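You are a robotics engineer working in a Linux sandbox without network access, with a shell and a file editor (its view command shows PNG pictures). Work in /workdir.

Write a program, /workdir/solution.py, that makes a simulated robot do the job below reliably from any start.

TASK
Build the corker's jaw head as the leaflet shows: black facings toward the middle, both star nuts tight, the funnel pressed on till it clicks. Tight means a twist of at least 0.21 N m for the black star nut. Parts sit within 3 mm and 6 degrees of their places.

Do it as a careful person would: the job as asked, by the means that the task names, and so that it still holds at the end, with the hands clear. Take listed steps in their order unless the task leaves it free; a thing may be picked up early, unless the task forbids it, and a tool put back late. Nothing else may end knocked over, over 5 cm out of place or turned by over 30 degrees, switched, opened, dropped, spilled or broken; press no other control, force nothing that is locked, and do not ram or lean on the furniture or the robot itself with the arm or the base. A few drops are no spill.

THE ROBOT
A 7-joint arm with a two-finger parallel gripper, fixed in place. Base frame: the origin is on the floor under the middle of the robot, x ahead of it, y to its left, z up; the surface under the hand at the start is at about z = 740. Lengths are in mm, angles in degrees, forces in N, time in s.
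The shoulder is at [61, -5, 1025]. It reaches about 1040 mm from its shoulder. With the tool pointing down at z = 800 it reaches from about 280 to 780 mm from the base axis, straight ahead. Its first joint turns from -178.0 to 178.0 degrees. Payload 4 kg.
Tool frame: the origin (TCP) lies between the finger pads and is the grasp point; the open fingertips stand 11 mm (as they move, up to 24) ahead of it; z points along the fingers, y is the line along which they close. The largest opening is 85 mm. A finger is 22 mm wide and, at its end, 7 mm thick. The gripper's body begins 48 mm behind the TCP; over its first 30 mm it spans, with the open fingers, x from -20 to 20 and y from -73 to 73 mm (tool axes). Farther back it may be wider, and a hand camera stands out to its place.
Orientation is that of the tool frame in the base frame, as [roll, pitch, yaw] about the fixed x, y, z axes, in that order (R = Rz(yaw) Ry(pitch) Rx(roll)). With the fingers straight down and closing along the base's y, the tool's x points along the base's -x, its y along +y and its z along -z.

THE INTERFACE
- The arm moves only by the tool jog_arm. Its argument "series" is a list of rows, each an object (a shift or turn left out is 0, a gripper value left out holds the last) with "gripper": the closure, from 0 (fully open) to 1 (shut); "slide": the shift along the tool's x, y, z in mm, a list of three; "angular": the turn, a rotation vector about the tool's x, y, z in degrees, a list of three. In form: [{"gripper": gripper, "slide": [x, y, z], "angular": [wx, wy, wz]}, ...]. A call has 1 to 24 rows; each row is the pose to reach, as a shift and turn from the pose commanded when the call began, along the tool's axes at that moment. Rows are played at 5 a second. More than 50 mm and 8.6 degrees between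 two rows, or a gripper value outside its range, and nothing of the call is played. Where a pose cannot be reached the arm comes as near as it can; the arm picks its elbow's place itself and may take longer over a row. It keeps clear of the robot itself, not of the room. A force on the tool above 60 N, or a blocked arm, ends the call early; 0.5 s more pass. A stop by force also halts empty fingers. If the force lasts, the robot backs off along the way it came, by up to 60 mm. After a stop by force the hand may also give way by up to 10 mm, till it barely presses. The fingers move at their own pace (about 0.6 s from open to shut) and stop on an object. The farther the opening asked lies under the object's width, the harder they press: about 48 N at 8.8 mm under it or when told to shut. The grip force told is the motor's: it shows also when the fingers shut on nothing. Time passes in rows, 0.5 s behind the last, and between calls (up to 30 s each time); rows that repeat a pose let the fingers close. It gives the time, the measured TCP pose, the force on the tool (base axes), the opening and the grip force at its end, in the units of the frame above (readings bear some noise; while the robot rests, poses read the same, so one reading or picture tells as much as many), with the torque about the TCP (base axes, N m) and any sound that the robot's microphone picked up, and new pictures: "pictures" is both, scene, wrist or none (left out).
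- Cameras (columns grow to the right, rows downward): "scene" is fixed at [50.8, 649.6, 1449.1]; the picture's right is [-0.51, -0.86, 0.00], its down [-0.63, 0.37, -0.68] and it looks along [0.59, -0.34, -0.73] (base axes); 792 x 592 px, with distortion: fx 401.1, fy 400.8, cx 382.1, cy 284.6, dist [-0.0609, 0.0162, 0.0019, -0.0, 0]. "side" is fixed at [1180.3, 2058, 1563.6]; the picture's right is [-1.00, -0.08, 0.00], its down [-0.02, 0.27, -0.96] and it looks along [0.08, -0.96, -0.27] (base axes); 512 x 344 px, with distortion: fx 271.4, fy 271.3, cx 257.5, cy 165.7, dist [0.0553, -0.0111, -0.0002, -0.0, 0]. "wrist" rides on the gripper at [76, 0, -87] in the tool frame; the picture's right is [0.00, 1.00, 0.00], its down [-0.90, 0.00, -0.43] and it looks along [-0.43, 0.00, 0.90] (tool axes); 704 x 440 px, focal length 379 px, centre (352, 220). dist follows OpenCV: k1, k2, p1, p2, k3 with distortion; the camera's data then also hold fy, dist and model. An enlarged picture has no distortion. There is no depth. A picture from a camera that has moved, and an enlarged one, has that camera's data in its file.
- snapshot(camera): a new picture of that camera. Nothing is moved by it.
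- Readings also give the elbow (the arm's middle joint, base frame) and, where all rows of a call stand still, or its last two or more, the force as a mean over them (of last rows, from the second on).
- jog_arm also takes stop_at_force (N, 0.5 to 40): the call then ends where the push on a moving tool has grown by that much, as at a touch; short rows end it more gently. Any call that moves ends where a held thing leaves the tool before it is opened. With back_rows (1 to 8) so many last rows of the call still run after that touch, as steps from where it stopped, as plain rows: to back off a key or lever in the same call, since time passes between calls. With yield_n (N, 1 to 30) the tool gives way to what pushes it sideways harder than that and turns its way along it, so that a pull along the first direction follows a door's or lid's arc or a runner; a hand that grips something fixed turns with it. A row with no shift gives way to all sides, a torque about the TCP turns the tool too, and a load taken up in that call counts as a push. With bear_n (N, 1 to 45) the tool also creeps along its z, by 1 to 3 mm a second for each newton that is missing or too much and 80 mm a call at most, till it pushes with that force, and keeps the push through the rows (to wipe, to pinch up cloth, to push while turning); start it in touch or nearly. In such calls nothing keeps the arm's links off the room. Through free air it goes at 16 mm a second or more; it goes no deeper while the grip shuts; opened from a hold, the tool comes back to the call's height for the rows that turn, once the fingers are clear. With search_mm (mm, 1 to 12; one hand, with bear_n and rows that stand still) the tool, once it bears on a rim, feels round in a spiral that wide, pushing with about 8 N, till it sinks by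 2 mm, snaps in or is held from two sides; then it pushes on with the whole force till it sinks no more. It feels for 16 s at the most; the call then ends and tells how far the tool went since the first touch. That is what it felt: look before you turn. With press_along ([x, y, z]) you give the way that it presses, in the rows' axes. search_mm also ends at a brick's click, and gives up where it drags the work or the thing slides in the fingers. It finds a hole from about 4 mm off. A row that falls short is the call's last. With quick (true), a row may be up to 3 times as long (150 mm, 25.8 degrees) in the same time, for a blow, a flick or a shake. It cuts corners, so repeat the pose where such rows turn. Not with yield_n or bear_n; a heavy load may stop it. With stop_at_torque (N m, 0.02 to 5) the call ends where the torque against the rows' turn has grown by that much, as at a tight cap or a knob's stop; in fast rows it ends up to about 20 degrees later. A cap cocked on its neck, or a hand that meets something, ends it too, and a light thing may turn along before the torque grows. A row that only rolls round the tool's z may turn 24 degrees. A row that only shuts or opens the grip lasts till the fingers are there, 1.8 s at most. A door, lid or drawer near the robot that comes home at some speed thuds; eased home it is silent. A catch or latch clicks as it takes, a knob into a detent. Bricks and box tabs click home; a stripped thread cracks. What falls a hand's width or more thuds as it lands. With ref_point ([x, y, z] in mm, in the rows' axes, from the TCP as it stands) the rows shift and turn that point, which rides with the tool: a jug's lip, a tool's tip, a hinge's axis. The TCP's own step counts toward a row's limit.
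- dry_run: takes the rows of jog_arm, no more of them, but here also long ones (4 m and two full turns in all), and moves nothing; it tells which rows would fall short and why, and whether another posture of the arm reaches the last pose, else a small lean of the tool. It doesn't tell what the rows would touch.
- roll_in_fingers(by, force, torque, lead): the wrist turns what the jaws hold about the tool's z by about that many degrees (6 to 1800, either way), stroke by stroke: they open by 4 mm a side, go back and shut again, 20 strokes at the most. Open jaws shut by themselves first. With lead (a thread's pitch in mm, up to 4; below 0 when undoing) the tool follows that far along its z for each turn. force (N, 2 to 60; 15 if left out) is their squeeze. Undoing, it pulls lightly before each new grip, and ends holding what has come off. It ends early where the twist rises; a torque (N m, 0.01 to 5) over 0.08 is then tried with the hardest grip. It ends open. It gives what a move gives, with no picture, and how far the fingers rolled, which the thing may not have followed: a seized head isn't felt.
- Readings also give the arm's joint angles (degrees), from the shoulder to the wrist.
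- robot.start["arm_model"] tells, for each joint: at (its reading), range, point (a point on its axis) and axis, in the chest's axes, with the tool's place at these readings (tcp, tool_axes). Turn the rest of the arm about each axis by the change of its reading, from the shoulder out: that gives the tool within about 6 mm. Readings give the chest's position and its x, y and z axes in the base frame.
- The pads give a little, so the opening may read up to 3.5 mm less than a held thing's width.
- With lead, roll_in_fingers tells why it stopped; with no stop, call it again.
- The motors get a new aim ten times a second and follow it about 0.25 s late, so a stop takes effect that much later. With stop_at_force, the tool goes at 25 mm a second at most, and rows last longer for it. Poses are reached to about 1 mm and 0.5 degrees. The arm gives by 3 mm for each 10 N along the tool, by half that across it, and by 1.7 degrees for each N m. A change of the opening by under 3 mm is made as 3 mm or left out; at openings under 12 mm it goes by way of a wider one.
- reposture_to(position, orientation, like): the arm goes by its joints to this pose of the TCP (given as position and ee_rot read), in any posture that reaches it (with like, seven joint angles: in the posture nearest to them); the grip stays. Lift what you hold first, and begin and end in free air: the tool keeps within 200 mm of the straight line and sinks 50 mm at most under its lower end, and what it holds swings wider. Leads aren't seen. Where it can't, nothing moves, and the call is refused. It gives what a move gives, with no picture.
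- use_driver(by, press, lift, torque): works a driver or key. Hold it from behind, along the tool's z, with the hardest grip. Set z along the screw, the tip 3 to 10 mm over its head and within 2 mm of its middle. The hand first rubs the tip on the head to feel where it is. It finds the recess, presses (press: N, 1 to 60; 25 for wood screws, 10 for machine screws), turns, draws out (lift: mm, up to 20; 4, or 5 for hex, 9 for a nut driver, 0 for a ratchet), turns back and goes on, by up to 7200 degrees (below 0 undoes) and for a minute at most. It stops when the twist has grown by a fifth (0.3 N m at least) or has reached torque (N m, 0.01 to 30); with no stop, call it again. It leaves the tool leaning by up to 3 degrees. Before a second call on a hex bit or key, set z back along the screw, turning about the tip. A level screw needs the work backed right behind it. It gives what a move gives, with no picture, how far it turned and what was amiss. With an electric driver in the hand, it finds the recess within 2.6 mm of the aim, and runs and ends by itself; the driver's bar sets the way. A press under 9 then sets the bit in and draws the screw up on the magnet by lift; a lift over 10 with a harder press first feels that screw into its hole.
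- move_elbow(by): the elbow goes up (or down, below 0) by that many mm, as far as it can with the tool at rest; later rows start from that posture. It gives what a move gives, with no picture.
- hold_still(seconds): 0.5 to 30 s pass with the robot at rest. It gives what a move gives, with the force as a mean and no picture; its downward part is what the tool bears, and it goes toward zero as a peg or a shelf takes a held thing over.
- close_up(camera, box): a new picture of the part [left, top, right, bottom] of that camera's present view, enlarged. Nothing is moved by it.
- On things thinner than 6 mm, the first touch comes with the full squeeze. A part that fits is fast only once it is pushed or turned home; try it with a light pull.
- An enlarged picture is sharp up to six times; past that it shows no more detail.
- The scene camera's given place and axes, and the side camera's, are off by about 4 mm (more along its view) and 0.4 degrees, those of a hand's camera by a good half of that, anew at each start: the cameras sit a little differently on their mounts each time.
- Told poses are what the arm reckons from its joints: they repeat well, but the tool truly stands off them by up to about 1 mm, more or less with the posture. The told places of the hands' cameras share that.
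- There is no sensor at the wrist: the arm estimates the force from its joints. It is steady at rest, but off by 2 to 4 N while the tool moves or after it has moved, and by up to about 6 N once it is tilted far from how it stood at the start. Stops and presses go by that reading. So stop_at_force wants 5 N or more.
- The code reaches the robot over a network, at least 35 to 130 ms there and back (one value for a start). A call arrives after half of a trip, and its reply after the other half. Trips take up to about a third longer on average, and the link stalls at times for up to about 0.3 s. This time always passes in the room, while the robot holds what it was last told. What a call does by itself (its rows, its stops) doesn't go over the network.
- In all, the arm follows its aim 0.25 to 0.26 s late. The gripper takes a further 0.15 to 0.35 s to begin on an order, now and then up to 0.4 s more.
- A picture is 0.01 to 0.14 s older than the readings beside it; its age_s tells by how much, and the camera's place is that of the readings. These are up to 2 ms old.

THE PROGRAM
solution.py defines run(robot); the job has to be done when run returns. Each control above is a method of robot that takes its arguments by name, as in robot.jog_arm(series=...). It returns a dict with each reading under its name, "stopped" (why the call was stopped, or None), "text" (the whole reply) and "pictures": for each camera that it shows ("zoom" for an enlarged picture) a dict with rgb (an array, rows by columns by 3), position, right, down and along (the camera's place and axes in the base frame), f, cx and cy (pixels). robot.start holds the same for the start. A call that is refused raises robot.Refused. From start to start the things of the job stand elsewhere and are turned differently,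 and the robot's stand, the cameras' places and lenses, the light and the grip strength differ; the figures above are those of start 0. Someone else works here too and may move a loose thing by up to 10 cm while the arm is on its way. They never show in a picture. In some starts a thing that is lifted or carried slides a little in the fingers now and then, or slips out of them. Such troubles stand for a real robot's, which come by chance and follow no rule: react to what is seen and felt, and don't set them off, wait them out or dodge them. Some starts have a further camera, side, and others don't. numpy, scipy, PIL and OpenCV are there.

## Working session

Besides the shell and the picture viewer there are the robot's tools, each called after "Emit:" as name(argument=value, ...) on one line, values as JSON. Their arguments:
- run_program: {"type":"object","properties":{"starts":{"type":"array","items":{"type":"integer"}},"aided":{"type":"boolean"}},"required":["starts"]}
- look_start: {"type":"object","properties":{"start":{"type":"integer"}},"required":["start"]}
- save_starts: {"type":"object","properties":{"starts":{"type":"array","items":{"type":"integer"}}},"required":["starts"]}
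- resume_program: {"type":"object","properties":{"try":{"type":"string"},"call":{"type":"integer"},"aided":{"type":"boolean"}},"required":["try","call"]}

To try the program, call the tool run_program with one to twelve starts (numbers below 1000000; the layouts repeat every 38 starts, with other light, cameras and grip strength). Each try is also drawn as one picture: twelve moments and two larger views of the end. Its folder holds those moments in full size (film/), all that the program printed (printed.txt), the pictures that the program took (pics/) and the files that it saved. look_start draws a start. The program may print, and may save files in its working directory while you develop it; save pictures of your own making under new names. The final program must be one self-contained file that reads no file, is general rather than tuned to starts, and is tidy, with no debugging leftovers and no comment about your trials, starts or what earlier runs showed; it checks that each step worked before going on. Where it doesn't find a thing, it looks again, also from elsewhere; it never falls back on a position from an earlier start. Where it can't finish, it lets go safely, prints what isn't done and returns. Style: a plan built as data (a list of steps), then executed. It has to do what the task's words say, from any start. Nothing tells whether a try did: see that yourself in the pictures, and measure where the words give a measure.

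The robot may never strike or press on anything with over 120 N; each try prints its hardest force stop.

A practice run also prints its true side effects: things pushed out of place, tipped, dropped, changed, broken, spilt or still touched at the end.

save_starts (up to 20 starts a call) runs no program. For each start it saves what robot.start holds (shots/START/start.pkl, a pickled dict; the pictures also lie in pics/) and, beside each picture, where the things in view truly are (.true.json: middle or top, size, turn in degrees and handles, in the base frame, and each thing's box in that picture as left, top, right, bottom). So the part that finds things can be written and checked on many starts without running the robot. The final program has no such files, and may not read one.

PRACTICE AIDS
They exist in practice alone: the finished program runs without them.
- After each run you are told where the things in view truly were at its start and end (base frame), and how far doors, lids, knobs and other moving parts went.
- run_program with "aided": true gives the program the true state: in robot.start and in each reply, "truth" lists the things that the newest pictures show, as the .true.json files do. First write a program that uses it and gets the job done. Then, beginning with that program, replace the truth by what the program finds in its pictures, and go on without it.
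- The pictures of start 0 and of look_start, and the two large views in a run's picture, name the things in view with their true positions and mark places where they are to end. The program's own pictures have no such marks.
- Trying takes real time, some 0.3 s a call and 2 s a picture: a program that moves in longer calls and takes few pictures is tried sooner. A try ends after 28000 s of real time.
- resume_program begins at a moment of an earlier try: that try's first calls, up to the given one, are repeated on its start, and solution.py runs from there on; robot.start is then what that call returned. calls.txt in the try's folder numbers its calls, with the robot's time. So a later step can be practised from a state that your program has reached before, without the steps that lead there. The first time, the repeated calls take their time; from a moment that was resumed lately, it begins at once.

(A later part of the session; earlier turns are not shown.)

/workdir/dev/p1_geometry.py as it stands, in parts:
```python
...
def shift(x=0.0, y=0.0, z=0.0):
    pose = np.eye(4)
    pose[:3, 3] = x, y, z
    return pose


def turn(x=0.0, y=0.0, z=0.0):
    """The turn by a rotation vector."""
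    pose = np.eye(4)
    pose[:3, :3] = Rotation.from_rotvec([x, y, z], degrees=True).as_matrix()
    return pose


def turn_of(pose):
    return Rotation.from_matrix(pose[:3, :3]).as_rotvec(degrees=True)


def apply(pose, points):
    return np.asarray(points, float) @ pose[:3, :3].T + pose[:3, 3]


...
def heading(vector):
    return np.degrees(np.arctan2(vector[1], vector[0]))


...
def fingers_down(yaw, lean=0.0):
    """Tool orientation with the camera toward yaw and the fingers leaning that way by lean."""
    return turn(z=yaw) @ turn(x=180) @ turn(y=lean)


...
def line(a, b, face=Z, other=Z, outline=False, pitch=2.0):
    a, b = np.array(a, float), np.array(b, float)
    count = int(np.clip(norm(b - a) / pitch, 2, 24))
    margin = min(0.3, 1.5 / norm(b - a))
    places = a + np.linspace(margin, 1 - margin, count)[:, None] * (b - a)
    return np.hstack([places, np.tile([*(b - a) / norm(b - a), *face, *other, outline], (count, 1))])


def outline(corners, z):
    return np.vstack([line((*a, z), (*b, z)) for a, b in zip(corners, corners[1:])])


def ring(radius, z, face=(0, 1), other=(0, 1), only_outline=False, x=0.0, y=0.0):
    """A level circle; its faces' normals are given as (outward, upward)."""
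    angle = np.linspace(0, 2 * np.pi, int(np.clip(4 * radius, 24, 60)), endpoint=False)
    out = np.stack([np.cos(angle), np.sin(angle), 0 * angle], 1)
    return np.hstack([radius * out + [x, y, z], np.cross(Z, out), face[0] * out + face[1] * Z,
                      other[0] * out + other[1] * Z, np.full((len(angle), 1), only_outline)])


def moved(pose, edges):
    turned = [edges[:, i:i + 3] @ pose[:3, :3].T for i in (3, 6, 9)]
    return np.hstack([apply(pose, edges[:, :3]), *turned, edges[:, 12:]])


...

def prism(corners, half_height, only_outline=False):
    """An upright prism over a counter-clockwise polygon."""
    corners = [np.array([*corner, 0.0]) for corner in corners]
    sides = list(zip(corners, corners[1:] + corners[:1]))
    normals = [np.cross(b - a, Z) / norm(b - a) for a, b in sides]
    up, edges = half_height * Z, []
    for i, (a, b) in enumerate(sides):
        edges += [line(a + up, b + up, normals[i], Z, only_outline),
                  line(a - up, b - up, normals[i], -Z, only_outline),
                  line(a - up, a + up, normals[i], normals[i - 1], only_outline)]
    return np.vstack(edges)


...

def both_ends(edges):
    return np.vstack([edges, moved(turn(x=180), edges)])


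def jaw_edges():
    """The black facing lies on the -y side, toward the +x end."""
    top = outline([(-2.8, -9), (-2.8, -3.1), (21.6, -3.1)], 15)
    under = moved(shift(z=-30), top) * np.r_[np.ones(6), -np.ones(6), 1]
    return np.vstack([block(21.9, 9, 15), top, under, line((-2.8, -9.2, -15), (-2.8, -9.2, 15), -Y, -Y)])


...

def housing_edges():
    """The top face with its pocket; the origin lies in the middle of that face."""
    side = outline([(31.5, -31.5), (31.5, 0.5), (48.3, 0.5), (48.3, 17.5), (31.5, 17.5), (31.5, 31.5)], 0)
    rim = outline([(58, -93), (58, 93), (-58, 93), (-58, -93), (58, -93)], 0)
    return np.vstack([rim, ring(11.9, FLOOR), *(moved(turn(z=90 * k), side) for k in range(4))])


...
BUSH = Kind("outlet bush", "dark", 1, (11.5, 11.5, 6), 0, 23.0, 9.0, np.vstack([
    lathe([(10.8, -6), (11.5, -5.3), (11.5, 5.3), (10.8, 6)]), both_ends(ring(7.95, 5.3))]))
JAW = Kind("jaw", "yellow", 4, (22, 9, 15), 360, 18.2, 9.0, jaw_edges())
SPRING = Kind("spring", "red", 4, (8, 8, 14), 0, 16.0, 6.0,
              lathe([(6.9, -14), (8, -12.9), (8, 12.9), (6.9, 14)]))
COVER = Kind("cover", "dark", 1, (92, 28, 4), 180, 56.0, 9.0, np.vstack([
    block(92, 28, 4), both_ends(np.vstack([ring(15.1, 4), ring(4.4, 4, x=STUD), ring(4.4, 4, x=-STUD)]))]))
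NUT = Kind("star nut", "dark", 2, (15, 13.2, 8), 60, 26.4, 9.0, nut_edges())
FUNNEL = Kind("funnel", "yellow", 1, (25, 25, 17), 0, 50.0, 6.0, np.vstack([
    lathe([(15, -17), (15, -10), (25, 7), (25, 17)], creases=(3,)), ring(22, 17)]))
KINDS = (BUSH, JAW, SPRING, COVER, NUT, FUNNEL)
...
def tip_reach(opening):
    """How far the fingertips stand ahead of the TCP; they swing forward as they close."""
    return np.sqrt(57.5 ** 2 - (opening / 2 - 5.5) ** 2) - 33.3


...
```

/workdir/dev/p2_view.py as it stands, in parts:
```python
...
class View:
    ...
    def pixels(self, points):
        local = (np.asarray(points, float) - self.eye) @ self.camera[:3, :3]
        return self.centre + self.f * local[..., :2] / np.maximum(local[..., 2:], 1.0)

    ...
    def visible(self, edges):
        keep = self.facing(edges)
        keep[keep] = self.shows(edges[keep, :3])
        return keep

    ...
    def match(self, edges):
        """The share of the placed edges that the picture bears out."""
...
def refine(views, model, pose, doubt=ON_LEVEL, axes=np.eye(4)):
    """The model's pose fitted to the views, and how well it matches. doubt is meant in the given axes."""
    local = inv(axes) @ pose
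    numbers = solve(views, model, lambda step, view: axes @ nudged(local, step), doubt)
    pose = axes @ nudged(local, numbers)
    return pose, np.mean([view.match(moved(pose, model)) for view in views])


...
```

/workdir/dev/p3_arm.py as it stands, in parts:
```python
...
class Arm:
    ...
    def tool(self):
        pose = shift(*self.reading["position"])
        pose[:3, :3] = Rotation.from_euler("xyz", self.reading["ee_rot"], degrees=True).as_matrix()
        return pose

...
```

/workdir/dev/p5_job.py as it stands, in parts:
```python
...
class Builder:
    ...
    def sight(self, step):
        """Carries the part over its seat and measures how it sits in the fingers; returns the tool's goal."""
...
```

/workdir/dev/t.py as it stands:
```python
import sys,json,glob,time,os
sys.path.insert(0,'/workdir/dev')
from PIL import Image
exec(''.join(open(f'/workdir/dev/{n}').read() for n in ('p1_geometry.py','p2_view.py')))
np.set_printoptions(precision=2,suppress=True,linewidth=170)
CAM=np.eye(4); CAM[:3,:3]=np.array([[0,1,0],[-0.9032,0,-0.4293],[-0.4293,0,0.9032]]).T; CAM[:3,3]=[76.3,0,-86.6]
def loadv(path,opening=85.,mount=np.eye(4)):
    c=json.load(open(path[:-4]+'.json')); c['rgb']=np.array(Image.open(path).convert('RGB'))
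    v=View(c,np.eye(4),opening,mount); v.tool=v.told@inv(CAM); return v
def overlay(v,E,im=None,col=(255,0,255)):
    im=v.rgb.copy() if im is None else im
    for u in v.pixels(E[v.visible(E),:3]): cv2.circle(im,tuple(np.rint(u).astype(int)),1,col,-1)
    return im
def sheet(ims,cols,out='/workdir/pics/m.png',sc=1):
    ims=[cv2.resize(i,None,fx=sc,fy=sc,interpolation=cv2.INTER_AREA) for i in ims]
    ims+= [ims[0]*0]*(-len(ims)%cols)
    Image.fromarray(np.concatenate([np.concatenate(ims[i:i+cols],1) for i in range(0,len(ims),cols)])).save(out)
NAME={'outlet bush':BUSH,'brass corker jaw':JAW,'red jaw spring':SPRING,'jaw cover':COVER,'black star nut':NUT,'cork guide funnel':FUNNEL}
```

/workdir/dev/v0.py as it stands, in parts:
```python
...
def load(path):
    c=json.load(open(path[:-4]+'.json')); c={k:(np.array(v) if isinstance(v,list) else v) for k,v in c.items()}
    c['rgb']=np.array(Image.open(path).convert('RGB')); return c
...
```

```bash
cd /workdir; cat > dev/lg.sh <<'E'
#!/bin/bash
# compact log: lg.sh run [from-pattern]
sed -E 's/ q \[[^]]*\]//; s/ +/ /g' runs/$1*/log.txt | awk -v p="${2:-.}" '$0~p{f=1} f' | cut -c1-${3:-260}
E
chmod +x dev/lg.sh; dev/lg.sh 010 STEP 330
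```

```text
STEP outlet bush into the bore
 . 53 jog_ 15 [703.7, 240.9, 860.9] [179.9, 0.2, 24.0] F [0.6, 2.0, 1.3] T -0.1 w 45.4 0.2 
 . 54 jog_ 2 [703.7, 240.1, 807.2] [-180.0, 0.2, 23.9] F [-0.9, 1.5, -0.6] T 0.05 w 45.4 0.1 
 fit 55 outlet bush [702.97 241.18 745.86 16.51 0. ] 0.97
 . 56 jog_ 1 [703.2, 241.8, 808.2] [-179.9, 0.1, 23.9] F [0.0, 2.0, -0.5] T 0.05 w 45.4 0.1 
 . 57 jog_ 15 {'stop_at_force': 10} [703.4, 240.7, 770.2] [-179.9, 0.1, 23.9] F [-1.5, 0.2, -1.2] T 0.13 w 45.4 0.0 
 . 58 jog_ 1 [703.5, 240.7, 770.5] [-180.0, 0.1, 24.4] F [-1.4, 1.1, -0.6] T 0.1 w 22.3 37.5 mean force: [-1.39, 0.77, -0.7]
 . 59 jog_ 3 [703.1, 241.0, 830.6] [-180.0, 0.1, 24.4] F [0.0, 1.8, -0.2] T 0.01 w 22.3 38.2 
 . 60 jog_ 2 [702.8, 241.5, 870.9] [-180.0, 0.1, 24.5] F [-1.1, 1.0, -2.4] T 0.06 w 22.3 38.0 
 . 61 jog_ 8 [568.9, -0.1, 871.1] [180.0, -0.1, 0.1] F [-0.7, 1.6, -1.5] T -0.18 w 22.3 37.6 
 . 62 jog_ 2 [570.5, -0.1, 797.8] [180.0, -0.2, 0.0] F [-1.7, 0.6, 1.5] T -0.03 w 22.3 38.2 
 inhand 63 [-0.15 0.14 0.22] [-0.01 1.2 0. ] 1.0
 housing 63 [569.27 -0.01 774.86 0.09 0. ] 0.86
 hoff [-0.09 0.09 0. ] 0.02 0.86
 . 64 jog_ 1 [570.1, -0.1, 793.7] [180.0, 1.4, 0.0] F [0.7, 1.8, -1.1] T -0.18 w 22.3 38.2 
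 . 65 jog_ 4 {'stop_at_force': 8} [570.6, 0.1, 790.0] [180.0, 1.4, 0.0] F [1.8, 0.5, 0.5] T -0.14 w 22.3 37.4 stopped in row 4: the force on the tool changed by as much as was asked; the commanded pose now lies on the row's line, as far along as the tool got
 short 4.3 [ 0.38 -0.03 4.3 ]
 . 66 jog_ 5 {'bear_n': 12, 'search_mm': 3} [570.3, -0.2, 786.4] [179.9, 1.3, -0.7] F [-3.6, 2.8, 8.4] T -0.03 w 22.0 37.9 mean force: [-0.67, 2.12, 7.95] | the tool went since the first touch: [0.0, -0.3, -3.6]
 . 67 jog_ 1 {'stop_at_force': 8} [570.4, -0.3, 786.4] [180.0, 1.3, -0.4] F [-3.0, 3.0, 6.8] T -0.37 w 22.0 37.6 
 after search [ 0.18 -0.43 0.7 ]
 . 68 jog_ 1 [570.4, -0.3, 786.4] [180.0, 1.3, -0.4] F [-1.0, 1.3, 0.9] T -0.22 w 29.2 0.1 mean force: [-0.99, 1.49, 1.12]
 . 69 jog_ 2 [570.1, -1.7, 812.7] [180.0, 1.3, -0.4] F [-1.0, 2.7, -1.0] T -0.04 w 29.2 0.0 
 check 70 [ 1.33 -0. -0.85] [0. 0. 0.] 0.56
STEP jaw 1 into the pocket
 . 71 jog_ 2 [569.8, -1.3, 862.7] [-180.0, 1.2, -0.4] F [0.0, 1.7, -0.5] T -0.07 w 40.3 0.1 
 . 72 jog_ 8 [386.4, 173.2, 862.8] [179.7, 0.1, 44.5] F [1.2, 0.9, -0.3] T 0.19 w 40.3 0.1 
 . 73 jog_ 2 [387.4, 173.5, 807.6] [-179.9, -0.1, 44.3] F [-0.8, 1.9, -0.1] T 0.06 w 40.3 0.1 
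 fit 74 jaw [ 393.88 180.56 754.86 -135.6 0. ] 0.87
 . 75 jog_ 1 [387.4, 173.4, 808.1] [-179.9, -0.2, 44.3] F [-0.6, 1.8, -0.1] T 0.06 w 40.3 0.0 
 . 76 jog_ 11 {'stop_at_force': 10} [387.0, 173.8, 781.5] [-179.9, -0.2, 44.3] F [-0.9, 2.5, 0.1] T -0.06 w 40.3 0.0 
 . 77 jog_ 1 [386.9, 173.6, 781.5] [-179.9, -0.2, 44.3] F [-0.6, 1.5, 0.2] T -0.09 w 18.0 41.1 mean force: [-0.65, 1.98, 0.23]
 . 78 jog_ 3 [386.7, 173.7, 842.1] [-179.9, 0.1, 44.4] F [-1.1, 2.2, -3.6] T 0.12 w 18.0 41.5 
 . 79 jog_ 2 [387.5, 173.9, 880.5] [-179.9, 0.1, 44.4] F [-0.6, 1.1, -3.0] T -0.15 w 18.0 41.5 
 . 80 jog_ 8 [592.3, -0.8, 879.0] [-179.8, -0.5, 90.0] F [-0.1, 3.0, -1.6] T 0.05 w 18.0 41.3 
 . 81 jog_ 2 [591.7, -0.4, 838.3] [-179.9, -0.4, 89.8] F [-1.1, 1.8, -0.7] T 0.08 w 18.0 41.2 
 inhand 82 [-0.41 -0.66 1.3 ] [ 0.2 -0.75 0.6 ] 0.96
 housing 82 [569.91 0.32 774.86 0.09 0. ] 0.96
 hoff [0.54 0.42 0. ] 0.02 0.96
 . 83 jog_ 1 [593.3, -0.3, 836.0] [179.8, -0.8, 90.7] F [-1.2, 1.2, -3.4] T 0.04 w 18.0 41.6 
 . 84 jog_ 14 {'stop_at_force': 8} [592.7, -0.9, 802.9] [179.9, -0.7, 90.6] F [-2.2, 0.2, -1.7] T -0.07 w 18.0 41.4 
 short -1.0 [-0.15 -0.7 -0.78]
 . 85 jog_ 1 [592.9, -0.7, 802.6] [179.9, -0.6, 90.5] F [-0.4, 0.5, -1.3] T -0.04 w 23.0 0.1 mean force: [-1.13, 0.42, -1.5]
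 . 86 jog_ 2 [592.6, -0.1, 845.7] [179.9, -0.6, 90.6] F [-0.8, 1.7, -1.3] T 0.2 w 23.0 0.0 
 check 87 [0.82 0.57 0.12] [ 0. 0. -0.1] 0.99
STEP jaw 2 into the pocket
 . 88 jog_ 1 [592.9, -0.1, 863.8] [179.9, -0.6, 90.6] F [-1.9, 2.5, 0.1] T 0.04 w 40.3 0.0 
 . 89 jog_ 6 [434.0, 115.5, 863.2] [179.6, 0.1, 76.0] F [-0.8, 1.4, -0.2] T -0.14 w 40.3 0.1 
 . 90 jog_ 2 [433.9, 116.3, 807.6] [179.9, 0.1, 76.0] F [-0.8, 3.0, 0.5] T 0.05 w 40.3 0.1 
 fit 91 jaw [432.33 107.54 754.86 75.75 0. ] 0.79
 . 92 jog_ 1 [434.1, 116.3, 808.0] [-179.7, -0.1, 76.0] F [-0.8, 2.8, 0.0] T -0.07 w 40.3 0.0 
 . 93 jog_ 11 {'stop_at_force': 10} [434.5, 116.8, 782.0] [-179.6, -0.1, 76.0] F [0.1, 0.7, 0.1] T -0.19 w 40.3 0.0 
 . 94 jog_ 1 [434.5, 116.8, 782.2] [-180.0, 0.0, 75.7] F [-0.3, 1.7, 1.0] T -0.13 w 18.0 41.1 mean force: [-0.38, 1.44, 0.71]
 . 95 jog_ 3 [434.7, 116.3, 842.2] [-179.9, 0.0, 75.6] F [-0.7, 0.8, -2.7] T -0.03 w 18.0 41.1 
 . 96 jog_ 2 [435.0, 116.1, 880.7] [180.0, 0.0, 75.7] F [-0.2, 0.3, -1.2] T -0.05 w 18.0 41.6 
 . 97 jog_ 10 [569.7, 23.0, 879.9] [179.9, 0.1, 0.1] F [-1.8, 2.4, -2.4] T 0.03 w 18.0 41.4 
 . 98 jog_ 2 [569.7, 22.9, 839.2] [179.9, 0.0, 0.1] F [-1.4, 2.0, -3.0] T 0.11 w 18.0 41.3 
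 inhand 99 [-1.28 0.51 0.97] [ 0.46 -0.96 -0.05] 0.93
 housing 99 [569.8 0.17 774.86 0.09 0. ] 0.68
 hoff [0.43 0.27 0. ] 0.02 0.68
 . 100 jog_ 1 [570.7, 23.6, 835.4] [179.7, -0.8, 0.2] F [-1.6, 1.3, -2.8] T 0.12 w 18.0 41.3 
 . 101 jog_ 14 {'stop_at_force': 8} [570.8, 22.6, 803.8] [179.7, -0.8, 0.2] F [0.0, 2.1, 0.7] T -0.16 w 18.0 41.1 
 short -1.0 [-0.02 -0.53 -0.54]
 . 102 jog_ 1 [570.5, 22.5, 802.7] [179.6, -1.0, -0.2] F [-0.7, 1.0, 1.5] T -0.05 w 23.0 0.0 mean force: [-0.26, 1.23, 1.41]
 . 103 jog_ 2 [570.9, 22.6, 846.2] [179.6, -1.1, -0.2] F [-0.2, 3.0, -1.2] T 0.03 w 23.0 0.1 
 check 104 [1.58 0.29 0.7 ] [ 0. 0. -0.03] 1.0
STEP jaw 3 into the pocket
 . 105 jog_ 1 [570.8, 22.8, 862.7] [179.6, -1.0, -0.2] F [-0.4, 1.6, 0.1] T -0.04 w 40.3 0.2 
 . 106 jog_ 16 [496.3, 339.1, 863.2] [179.8, -0.2, 123.5] F [-1.2, 1.4, -0.4] T -0.14 w 40.3 0.0 
 . 107 jog_ 2 [496.4, 339.2, 808.3] [179.9, -0.1, 123.6] F [-1.3, 1.6, -1.6] T 0.01 w 40.3 0.1 
 fit 108 jaw [502.05 331.47 754.86 124.18 0. ] 0.74
 . 109 jog_ 1 [496.4, 339.0, 808.0] [179.8, -0.1, 124.1] F [-0.4, 2.1, -2.1] T 0.01 w 40.3 0.0 
 . 110 jog_ 11 {'stop_at_force': 10} [496.5, 339.1, 781.4] [179.9, -0.2, 124.1] F [-2.0, 1.4, -1.1] T 0.03 w 40.3 0.0 
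 . 111 jog_ 1 [496.6, 339.4, 781.7] [-179.8, 0.1, 124.1] F [-0.9, 2.8, -2.2] T -0.01 w 18.0 41.2 mean force: [-1.4, 2.27, -1.73]
 . 112 jog_ 3 [496.4, 338.7, 842.2] [-179.7, 0.0, 124.1] F [-0.2, 1.5, -2.7] T -0.02 w 18.0 40.4 
 . 113 jog_ 2 [497.3, 339.0, 879.9] [-179.8, -0.1, 124.1] F [-0.5, 2.6, -3.6] T -0.05 w 18.0 41.5 
 . 114 jog_ 10 [547.2, 0.7, 880.2] [-179.8, 0.2, 90.1] F [0.5, 2.7, -1.9] T 0.0 w 18.0 41.4 
 . 115 jog_ 2 [548.0, 1.0, 839.7] [-179.8, 0.2, 90.2] F [-0.9, 1.5, -2.4] T -0.03 w 18.0 41.3 
 inhand 116 [-1.17 -0.85 1.63] [ 0.26 -1.25 0.01] 0.94
 housing 116 [570.21 0.27 774.86 0.11 0. ] 0.55
 hoff [0.85 0.37 0. ] 0.03 0.55
 . 117 jog_ 1 [549.7, 1.0, 836.7] [180.0, -1.2, 90.1] F [-0.3, 2.3, -3.5] T -0.03 w 18.0 41.1 
 . 118 jog_ 14 {'stop_at_force': 8} [548.9, 1.4, 832.6] [180.0, -1.3, 90.1] F [-0.5, 1.3, -1.8] T 0.05 w 18.0 40.7 stopped in row 5: the force on the tool changed by as much as was asked; the commanded pose now lies on the row's line, as far along as the tool got
 short 28.04 [ 0.11 0.24 28.04]
 . 119 jog_ 5 {'bear_n': 12, 'search_mm': 3} [552.0, 1.6, 832.7] [179.5, -1.3, 89.2] F [-0.4, 3.0, 6.2] T 0.05 w 18.0 41.0 mean force: [-0.88, 1.42, 5.57] | the tool went since the first touch: [3.0, 0.0, 0.1]
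 . 120 jog_ 11 {'stop_at_force': 8} [552.0, 1.3, 832.6] [179.6, -1.2, 90.0] F [0.4, 1.1, -3.1] T -0.11 w 18.0 40.9 stopped in row 3: the force on the tool changed by as much as was asked; the commanded pose now lies on the row's line, as far along as the tool got
 after search [ 3.21 0.14 28.04]
 . 121 jog_ 5 [551.6, 0.7, 950.6] [179.6, -1.2, 90.0] F [-0.8, 3.0, -1.4] T -0.09 w 18.0 41.1 
pics 42 cpu 5.39
```

View /workdir/runs/010_start0/film.png

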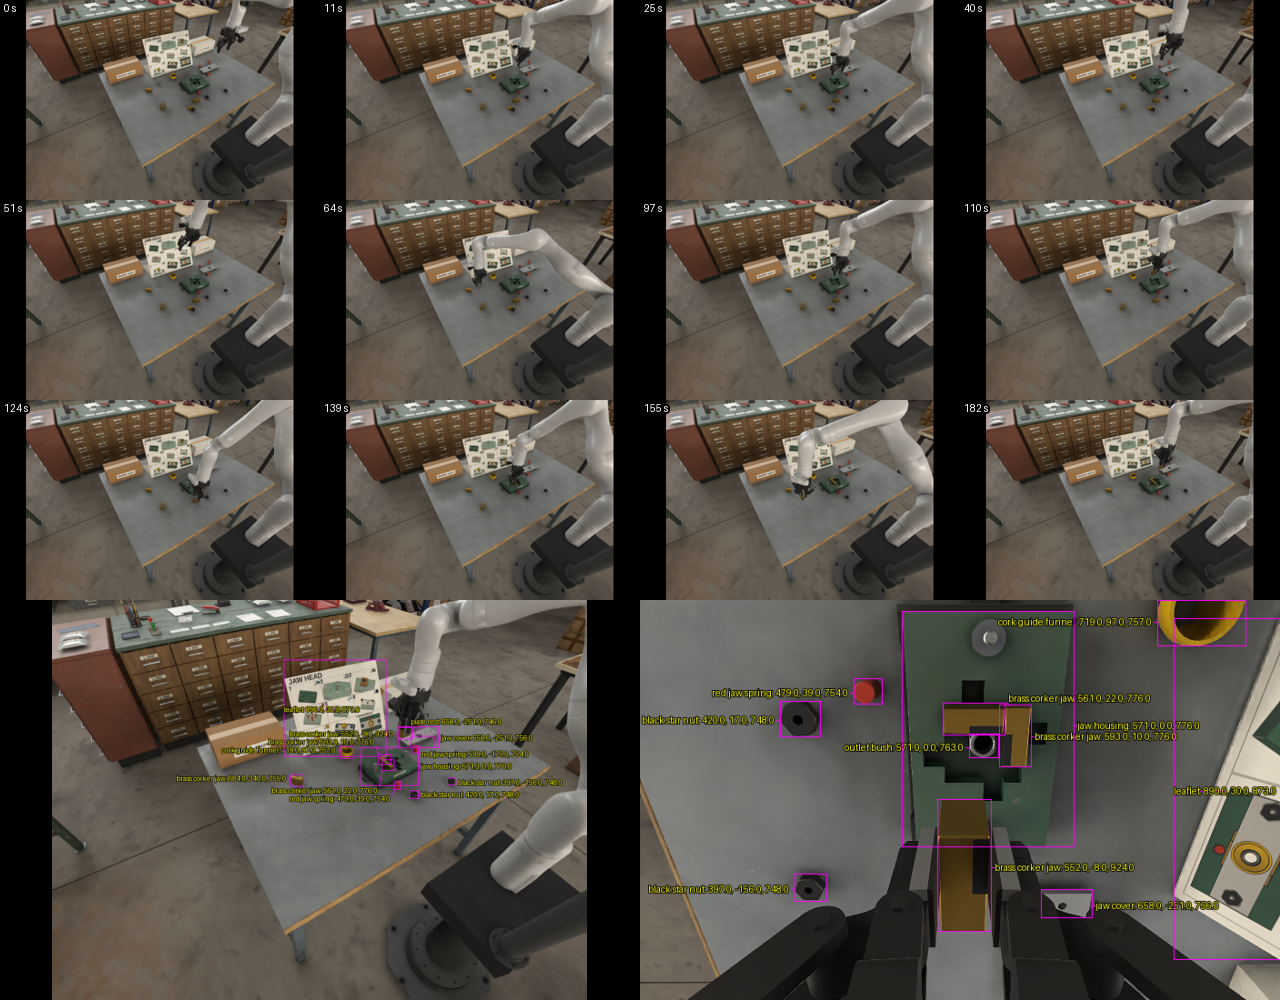

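```bash
cd /workdir; ls runs/010_start0/pics/*.png | xargs -n1 basename | tr '\n' ' '; python3 -c "
import json
print([(v['n'],v['name']) for v in json.load(open('runs/010_start0/views.json'))])"; cat dev/mont.py
```

```text
000_scene.png 000_side.png 000_wrist.png 003_wrist.png 005_wrist.png 015_zoom.png 017_zoom.png 020_zoom.png 022_zoom.png 024_zoom.png 027_zoom.png 032_wrist.png 033_zoom.png 034_zoom.png 035_zoom.png 036_zoom.png 037_zoom.png 038_zoom.png 039_zoom.png 041_wrist.png 044_wrist.png 045_zoom.png 046_zoom.png 047_zoom.png 049_wrist.png 050_zoom.png 051_zoom.png 052_zoom.png 053_zoom.png 054_zoom.png 056_zoom.png 058_wrist.png 059_zoom.png 060_zoom.png 064_zoom.png 074_zoom.png 082_zoom.png 087_zoom.png 097_zoom.png 103_zoom.png 107_zoom.png 117_zoom.png 123_zoom.png 128_zoom.png 137_zoom.png [(2, 'wrist'), (4, 'wrist'), (12, 'zoom'), (14, 'zoom'), (16, 'zoom'), (18, 'zoom'), (20, 'zoom'), (22, 'zoom'), (26, 'wrist'), (27, 'zoom'), (28, 'zoom'), (29, 'zoom'), (30, 'zoom'), (31, 'zoom'), (32, 'zoom'), (33, 'zoom'), (35, 'wrist'), (37, 'wrist'), (38, 'zoom'), (39, 'zoom'), (40, 'zoom'), (42, 'wrist'), (43, 'zoom'), (44, 'zoom'), (45, 'zoom'), (46, 'zoom'), (47, 'zoom'), (48, 'zoom'), (50, 'wrist'), (51, 'zoom'), (52, 'zoom'), (55, 'zoom'), (63, 'zoom'), (70, 'zoom'), (74, 'zoom'), (82, 'zoom'), (87, 'zoom'), (91, 'zoom'), (99, 'zoom'), (104, 'zoom'), (108, 'zoom'), (116, 'zoom')]
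import sys
from PIL import Image, ImageDraw
out=sys.argv[1]; cols=int(sys.argv[2]); sc=float(sys.argv[3]); fs=sys.argv[4:]
W,H=int(704*sc),int(440*sc)
M=Image.new('RGB',(W*cols,H*((len(fs)+cols-1)//cols)))
for i,f in enumerate(fs):
    im=Image.open(f).convert('RGB'); im.thumbnail((W,H)) if sc<=1 else None
    if sc>1: im=im.resize((W,H))
    ImageDraw.Draw(im).text((4,4),'/'.join(f.split('/')[-3::2]),fill='yellow')
    M.paste(im,(W*(i%cols),H*(i//cols)))
M.save(out)
```

```bash
cd /workdir; P=runs/010_start0/pics; python3 dev/mont.py pics/m.png 2 1 $P/020_zoom.png $P/074_zoom.png $P/082_zoom.png $P/097_zoom.png $P/123_zoom.png $P/137_zoom.png
```

```text
(no output)
```

View /workdir/pics/m.png

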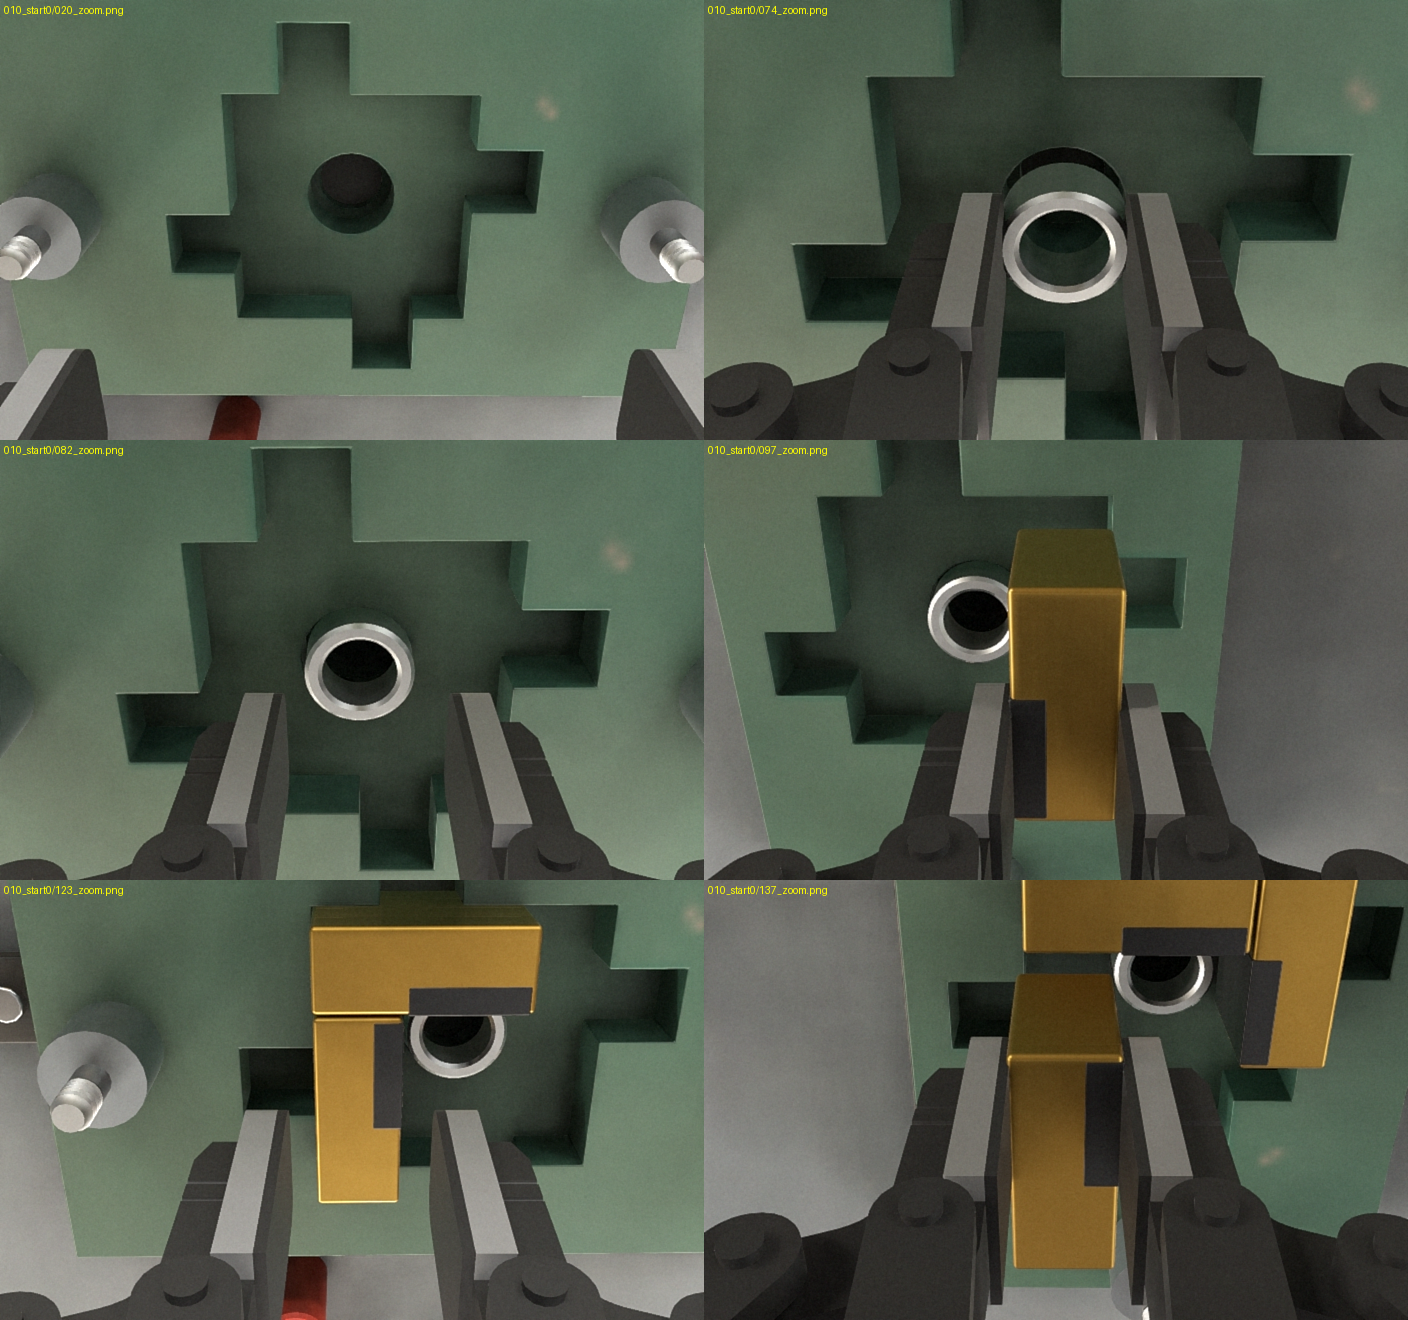

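```bash
cd /workdir; cat >> dev/t.py <<'E'
exec(open('/workdir/dev/p3_arm.py').read()); exec(open('/workdir/dev/p4_bench.py').read())
KN={k.name:k for k in KINDS}
def views_of(run):
    run=glob.glob(f'/workdir/runs/{run}*')[0]
    V=json.load(open(run+'/views.json')); pics=sorted(p for p in glob.glob(run+'/pics/*.png') if not p.split('/')[-1].startswith('000'))
    def get(n):
        v,p=[(v,p) for v,p in zip(V,pics) if v['n']==n][0]
        view=loadv(p,v['opening'],np.array(v['mount'])); view.tool=np.array(v['tool']); view.path=p; return view
    return get
def P6(p):
    return np.r_[p[:3, 3], heading(p[:, 0]), np.degrees(np.arccos(np.clip(p[2, 2], -1, 1)))].round(2)
E
cat > dev/e2.py <<'E'
exec(open('/workdir/dev/t.py').read())
get=views_of('010')
ims=[]
for n,yaw in ((82,180),(116,0)):
    v=get(n)
    held=inv(turn(z=yaw)@shift(9.25*np.cos(np.radians(yaw)),0,3)@fingers_down(0)@shift(z=-tip_reach(18.2)))
    p,s=refine([v],JAW.edges,v.tool@held,(3,1,0,0,0,1),v.tool)
    print((inv(v.tool)@p-held)[:3,3],s)
    big=cv2.resize(v.rgb,None,fx=3,fy=3,interpolation=cv2.INTER_CUBIC)
    E=moved(p,JAW.edges)
    for u in v.pixels(E[v.visible(E),:3]): cv2.circle(big,tuple(np.rint(u*3+1).astype(int)),1,(255,0,255),-1)
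    ims.append(big[230:1230,820:1380])
sheet(ims,2)
E
python3 dev/e2.py
```

```text
[ 0.45 -0.66  0.  ] 0.9009901
[-0.15 -0.88  0.  ] 0.8152174
```

View /workdir/pics/m.png

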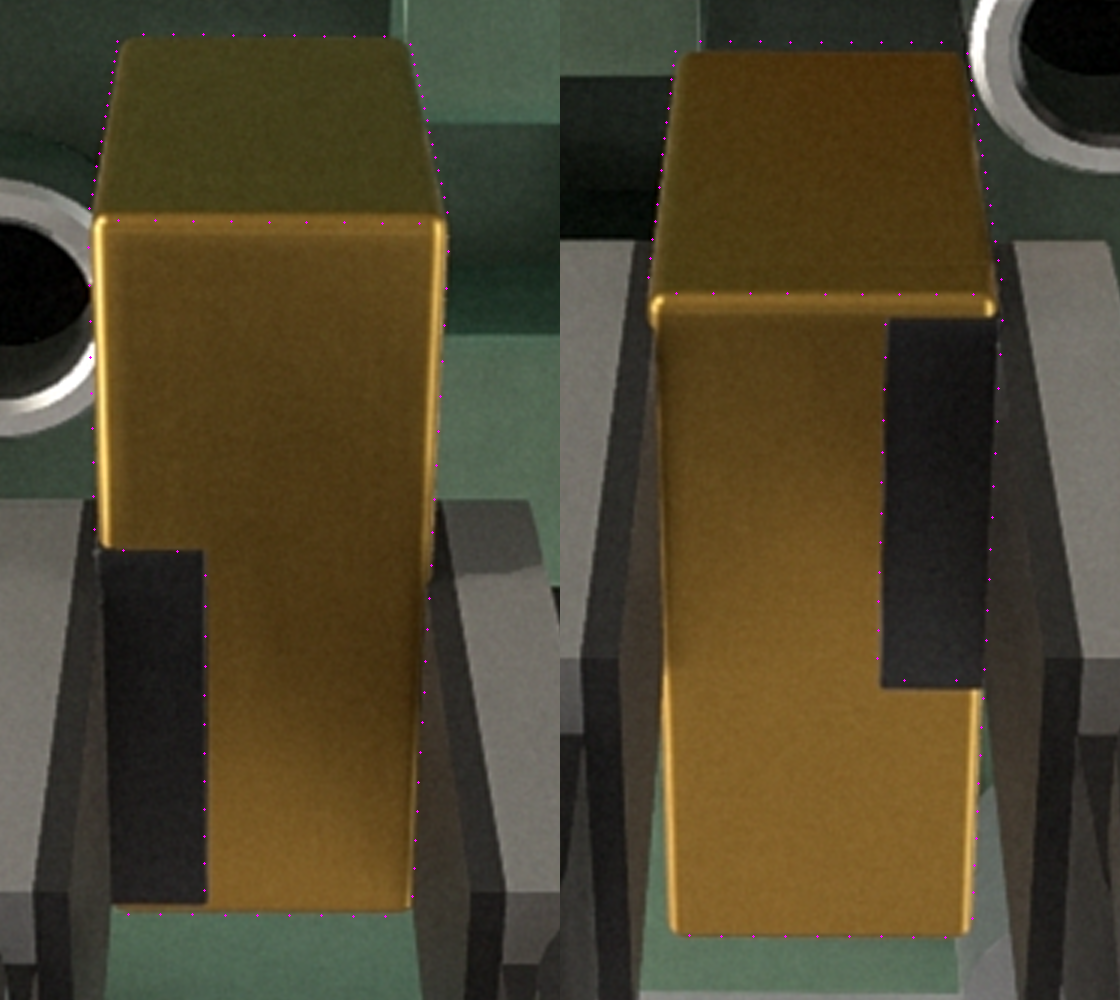

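```bash
cd /workdir/dev; python3 - <<'E'
s=open('p1_geometry.py').read()
a=s.index('def prism('); b=s.index('def both_ends')
s=s[:a]+'''def rounded(a, b, face, other, radius):
    """An edge between two faces. With a radius it shows only as an outline."""
    if not radius:
        return line(a, b, face, other)
    normals = [mix / norm(mix) for mix in (face + share * (other - face) for share in (0, 0.37, 0.63, 1))]
    axis = -radius * (face + other) / (1 + face @ other)
    offsets = [axis + radius * (n0 + n1) / norm(n0 + n1) for n0, n1 in zip(normals, normals[1:])]
    return np.vstack([line(a + offset, b + offset, n0, n1, outline=True)
                      for offset, n0, n1 in zip(offsets, normals, normals[1:])])


def prism(corners, half_height, radius=0.0):
    """An upright prism over a counter-clockwise polygon."""
    corners = [np.array([*corner, 0.0]) for corner in corners]
    sides = list(zip(corners, corners[1:] + corners[:1]))
    normals = [np.cross(b - a, Z) / norm(b - a) for a, b in sides]
    up, edges = half_height * Z, []
    for i, (a, b) in enumerate(sides):
        edges += [rounded(a + up, b + up, normals[i], Z, radius),
                  rounded(a - up, b - up, normals[i], -Z, radius),
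                  rounded(a - up, a + up, normals[i], normals[i - 1], radius)]
    return np.vstack(edges)


def block(x, y, z, radius=0.0):
    return prism([(x, -y), (x, y), (-x, y), (-x, -y)], z, radius)


'''+s[b:]
a=s.index('def jaw_edges('); b=s.index('def housing_edges')
s=s[:a]+'''def jaw_edges(r=1.0, x0=-3.0, x1=21.0, y=-3.1):
    """The black facing lies on the -y side, toward the +x end."""
    top = outline([(x0, -9), (x0, y), (x1, y)], 15)
    under = moved(shift(z=-30), top) * np.r_[np.ones(6), -np.ones(6), 1]
    return np.vstack([block(22, 9, 15, r), top, under, line((x0, -9.1, -15), (x0, -9.1, 15), -Y, -Y)])


def nut_edges(c=15.3, r=2.0, hole=4.2):
    corners = [apply(turn(z=angle), c * X)[:2] for angle in range(0, 360, 60)]
    return np.vstack([prism(corners, 8, r), both_ends(ring(hole, 8))])


'''+s[b:]
open('p1_geometry.py','w').write(s)
E
cat > e3.py <<'E'
exec(open('/workdir/dev/t.py').read())
import re
def data(kind,runs):
    out=[]
    for run in runs:
        get=views_of(run)
        for l in open(glob.glob(f'/workdir/runs/{run}*')[0]+'/log.txt'):
            m=re.match(r'\s+fit (\d+) (.*?) \[(.*)\] (.*)',l)
            if m and KN[m[2]] is kind and float(m[4])>0.6:
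                q=np.array(m[3].split(),float)
                if q[0]>320: out.append((get(int(m[1])),shift(*q[:3])@turn(z=q[3])))
    return out
def test(D,model,label=''):
    r=[]
    for v,p in D:
        p1,s=refine([v],model,p); p2,_=refine([v],model,p1,(10,10,30,0,0,20))
        r.append((s,(p2[2,3]-p1[2,3])/norm(v.eye-p[:3,3])*130))
    r=np.array(r); print(label,'score',r[:,0].mean().round(3),r[:,0].min().round(2),'dz@130',r[:,1].mean().round(2),r[:,1].std().round(2))
if __name__=='__main__':
    R=['010','009_start2','009_start3','009_start12']
    D=data(JAW,R); print(len(D))
    for a in [(0.6,-3,21,-3.1),(1,-3,21,-3.1),(1.4,-3,21,-3.1),(1,-2.8,21,-3.1),(1,-3,21,-2.9),(1,-3,21,-3.3)]: test(D,jaw_edges(*a),a)
    get=views_of('010')
    for n,yaw in ((82,180),(99,0),(116,0)):
        v=get(n)
        held=inv(turn(z=yaw)@shift(9.25*np.cos(np.radians(yaw)),0,3)@fingers_down(0)@shift(z=-tip_reach(18.2)))
        p,s=refine([v],JAW.edges,v.tool@held,(3,1,3,0.5,3,1),v.tool)
        print((inv(v.tool)@p-held)[:3,3],turn_of(inv(v.tool)@p@inv(held)),s)
    D=data(NUT,R); print(len(D))
    for a in [(15.3,1,4.2),(15.3,2,4.2),(15.3,3,4.2),(15,1,4.2),(15,2,4.2),(15.6,2,4.2),(15.6,3,4.2)]: test(D,nut_edges(*a),a)
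    for k in (BUSH,SPRING,COVER,FUNNEL): test(data(k,R),k.edges,k.name)
E
python3 e3.py
```

```text
19
(0.6, -3, 21, -3.1) score 0.891 0.73 dz@130 -1.63 0.88
(1, -3, 21, -3.1) score 0.948 0.73 dz@130 -1.07 0.93
(1.4, -3, 21, -3.1) score 0.945 0.83 dz@130 -0.52 1.02
(1, -2.8, 21, -3.1) score 0.954 0.73 dz@130 -1.09 0.9
(1, -3, 21, -2.9) score 0.928 0.81 dz@130 -1.02 1.02
(1, -3, 21, -3.3) score 0.947 0.73 dz@130 -1.1 0.6
[ 0.5  -0.67 -0.25] [0.17 0.31 0.42] 0.9893617
[-0.68  0.52 -0.08] [ 0.43 -0.77 -0.17] 0.9512195
[-0.7  -0.89  0.08] [ 0.21 -0.38  0.02] 0.96153843
8
(15.3, 1, 4.2) score 0.708 0.63 dz@130 -2.67 0.95
(15.3, 2, 4.2) score 0.765 0.67 dz@130 -1.43 1.08
(15.3, 3, 4.2) score 0.734 0.62 dz@130 -1.3 0.74
(15, 1, 4.2) score 0.781 0.71 dz@130 -1.11 0.97
(15, 2, 4.2) score 0.743 0.6 dz@130 0.05 0.99
(15.6, 2, 4.2) score 0.649 0.56 dz@130 -2.94 1.21
(15.6, 3, 4.2) score 0.668 0.57 dz@130 -2.46 1.28
outlet bush score 0.903 0.8 dz@130 -0.33 0.48
spring score 1.0 1.0 dz@130 0.25 0.47
cover score 0.93 0.87 dz@130 0.5 0.11
funnel score 0.753 0.62 dz@130 -0.11 0.23
```

```bash
cd /workdir/dev; cat > e4.py <<'E'
exec(open('/workdir/dev/e3.py').read().split("if __name__")[0])
D=data(NUT,['010','009_start2','009_start3','009_start12'])
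m=nut_edges(15.1,1.3,4.2); ims=[]
for v,p in D:
    p,s=refine([v],m,p); im=overlay(v,moved(p,m)); u=np.clip(v.pixels(p[:3,3]).astype(int),150,v.size-150)
    ims.append((255*(im[u[1]-150:u[1]+150,u[0]-150:u[0]+150]/255)**0.6).astype(np.uint8))
sheet(ims,4)
E
python3 e4.py
```

```text
(no output)
```

View /workdir/pics/m.png

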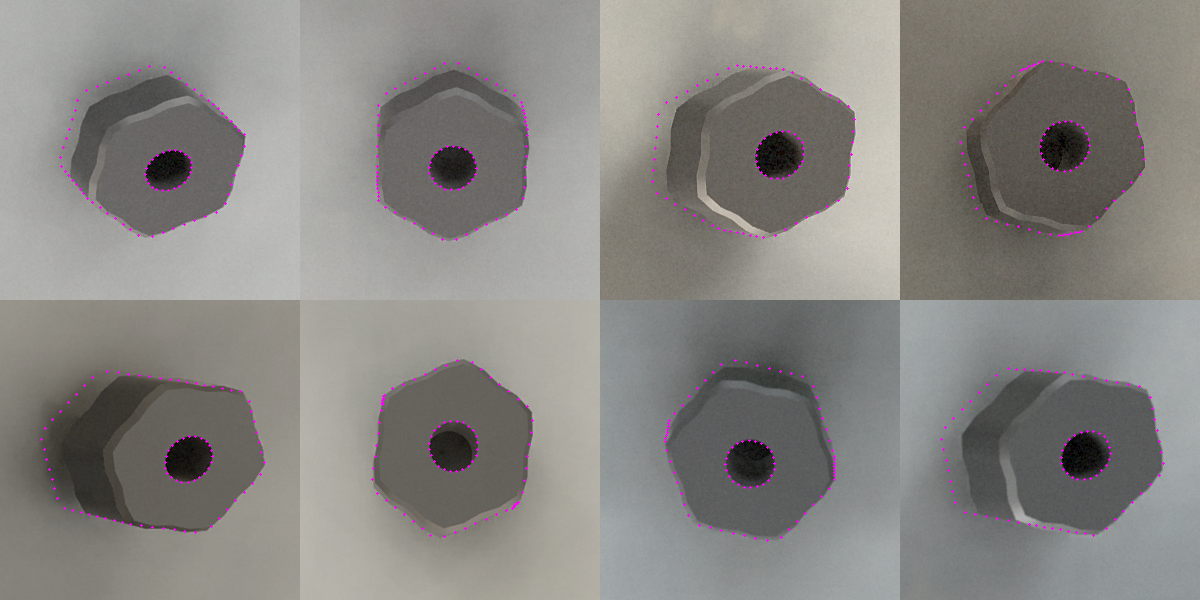

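```bash
cd /workdir/dev; python3 - <<'E'
s=open('p1_geometry.py').read()
s=s.replace("def jaw_edges(r=1.0, x0=-3.0, x1=21.0, y=-3.1):","def jaw_edges(r=1.15, x0=-2.9, x1=21.0, y=-3.2):")
a=s.index('def nut_edges('); b=s.index('def housing_edges')
s=s[:a]+'''def nut_edges(c=15.1, r=1.5, hole=4.2, low=-4):
    """A six-lobed head; the narrower hub under it stays out of sight."""
    corners = [apply(turn(z=angle), c * X)[:2] for angle in range(0, 360, 60)]
    return np.vstack([moved(shift(z=(8 + low) / 2), prism(corners, (8 - low) / 2, r)), ring(hole, 8)])


'''+s[b:]
open('p1_geometry.py','w').write(s)
E
cat > e4.py <<'E'
exec(open('/workdir/dev/e3.py').read().split("if __name__")[0])
D=data(NUT,['010','009_start2','009_start3','009_start12'])
for a in [(15.1,1.5,4.2,-5),(15.1,1.5,4.2,-4),(15.1,1.5,4.2,-3),(15.1,1.5,4.2,-2),(15,1.5,4.2,-3),(15.2,2,4.2,-3),(15,1,4.2,-3),(14.9,1,4.2,-2)]: test(D,nut_edges(*a),a)
E
python3 e4.py
```

```text
(15.1, 1.5, 4.2, -5) score 0.863 0.74 dz@130 -0.88 0.77
(15.1, 1.5, 4.2, -4) score 0.927 0.82 dz@130 -0.33 0.68
(15.1, 1.5, 4.2, -3) score 0.907 0.74 dz@130 0.52 0.63
(15.1, 1.5, 4.2, -2) score 0.806 0.7 dz@130 0.69 0.92
(15, 1.5, 4.2, -3) score 0.839 0.67 dz@130 1.12 0.64
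(15.2, 2, 4.2, -3) score 0.863 0.74 dz@130 0.68 0.81
(15, 1, 4.2, -3) score 0.922 0.77 dz@130 0.39 0.58
(14.9, 1, 4.2, -2) score 0.78 0.68 dz@130 1.72 0.73
```

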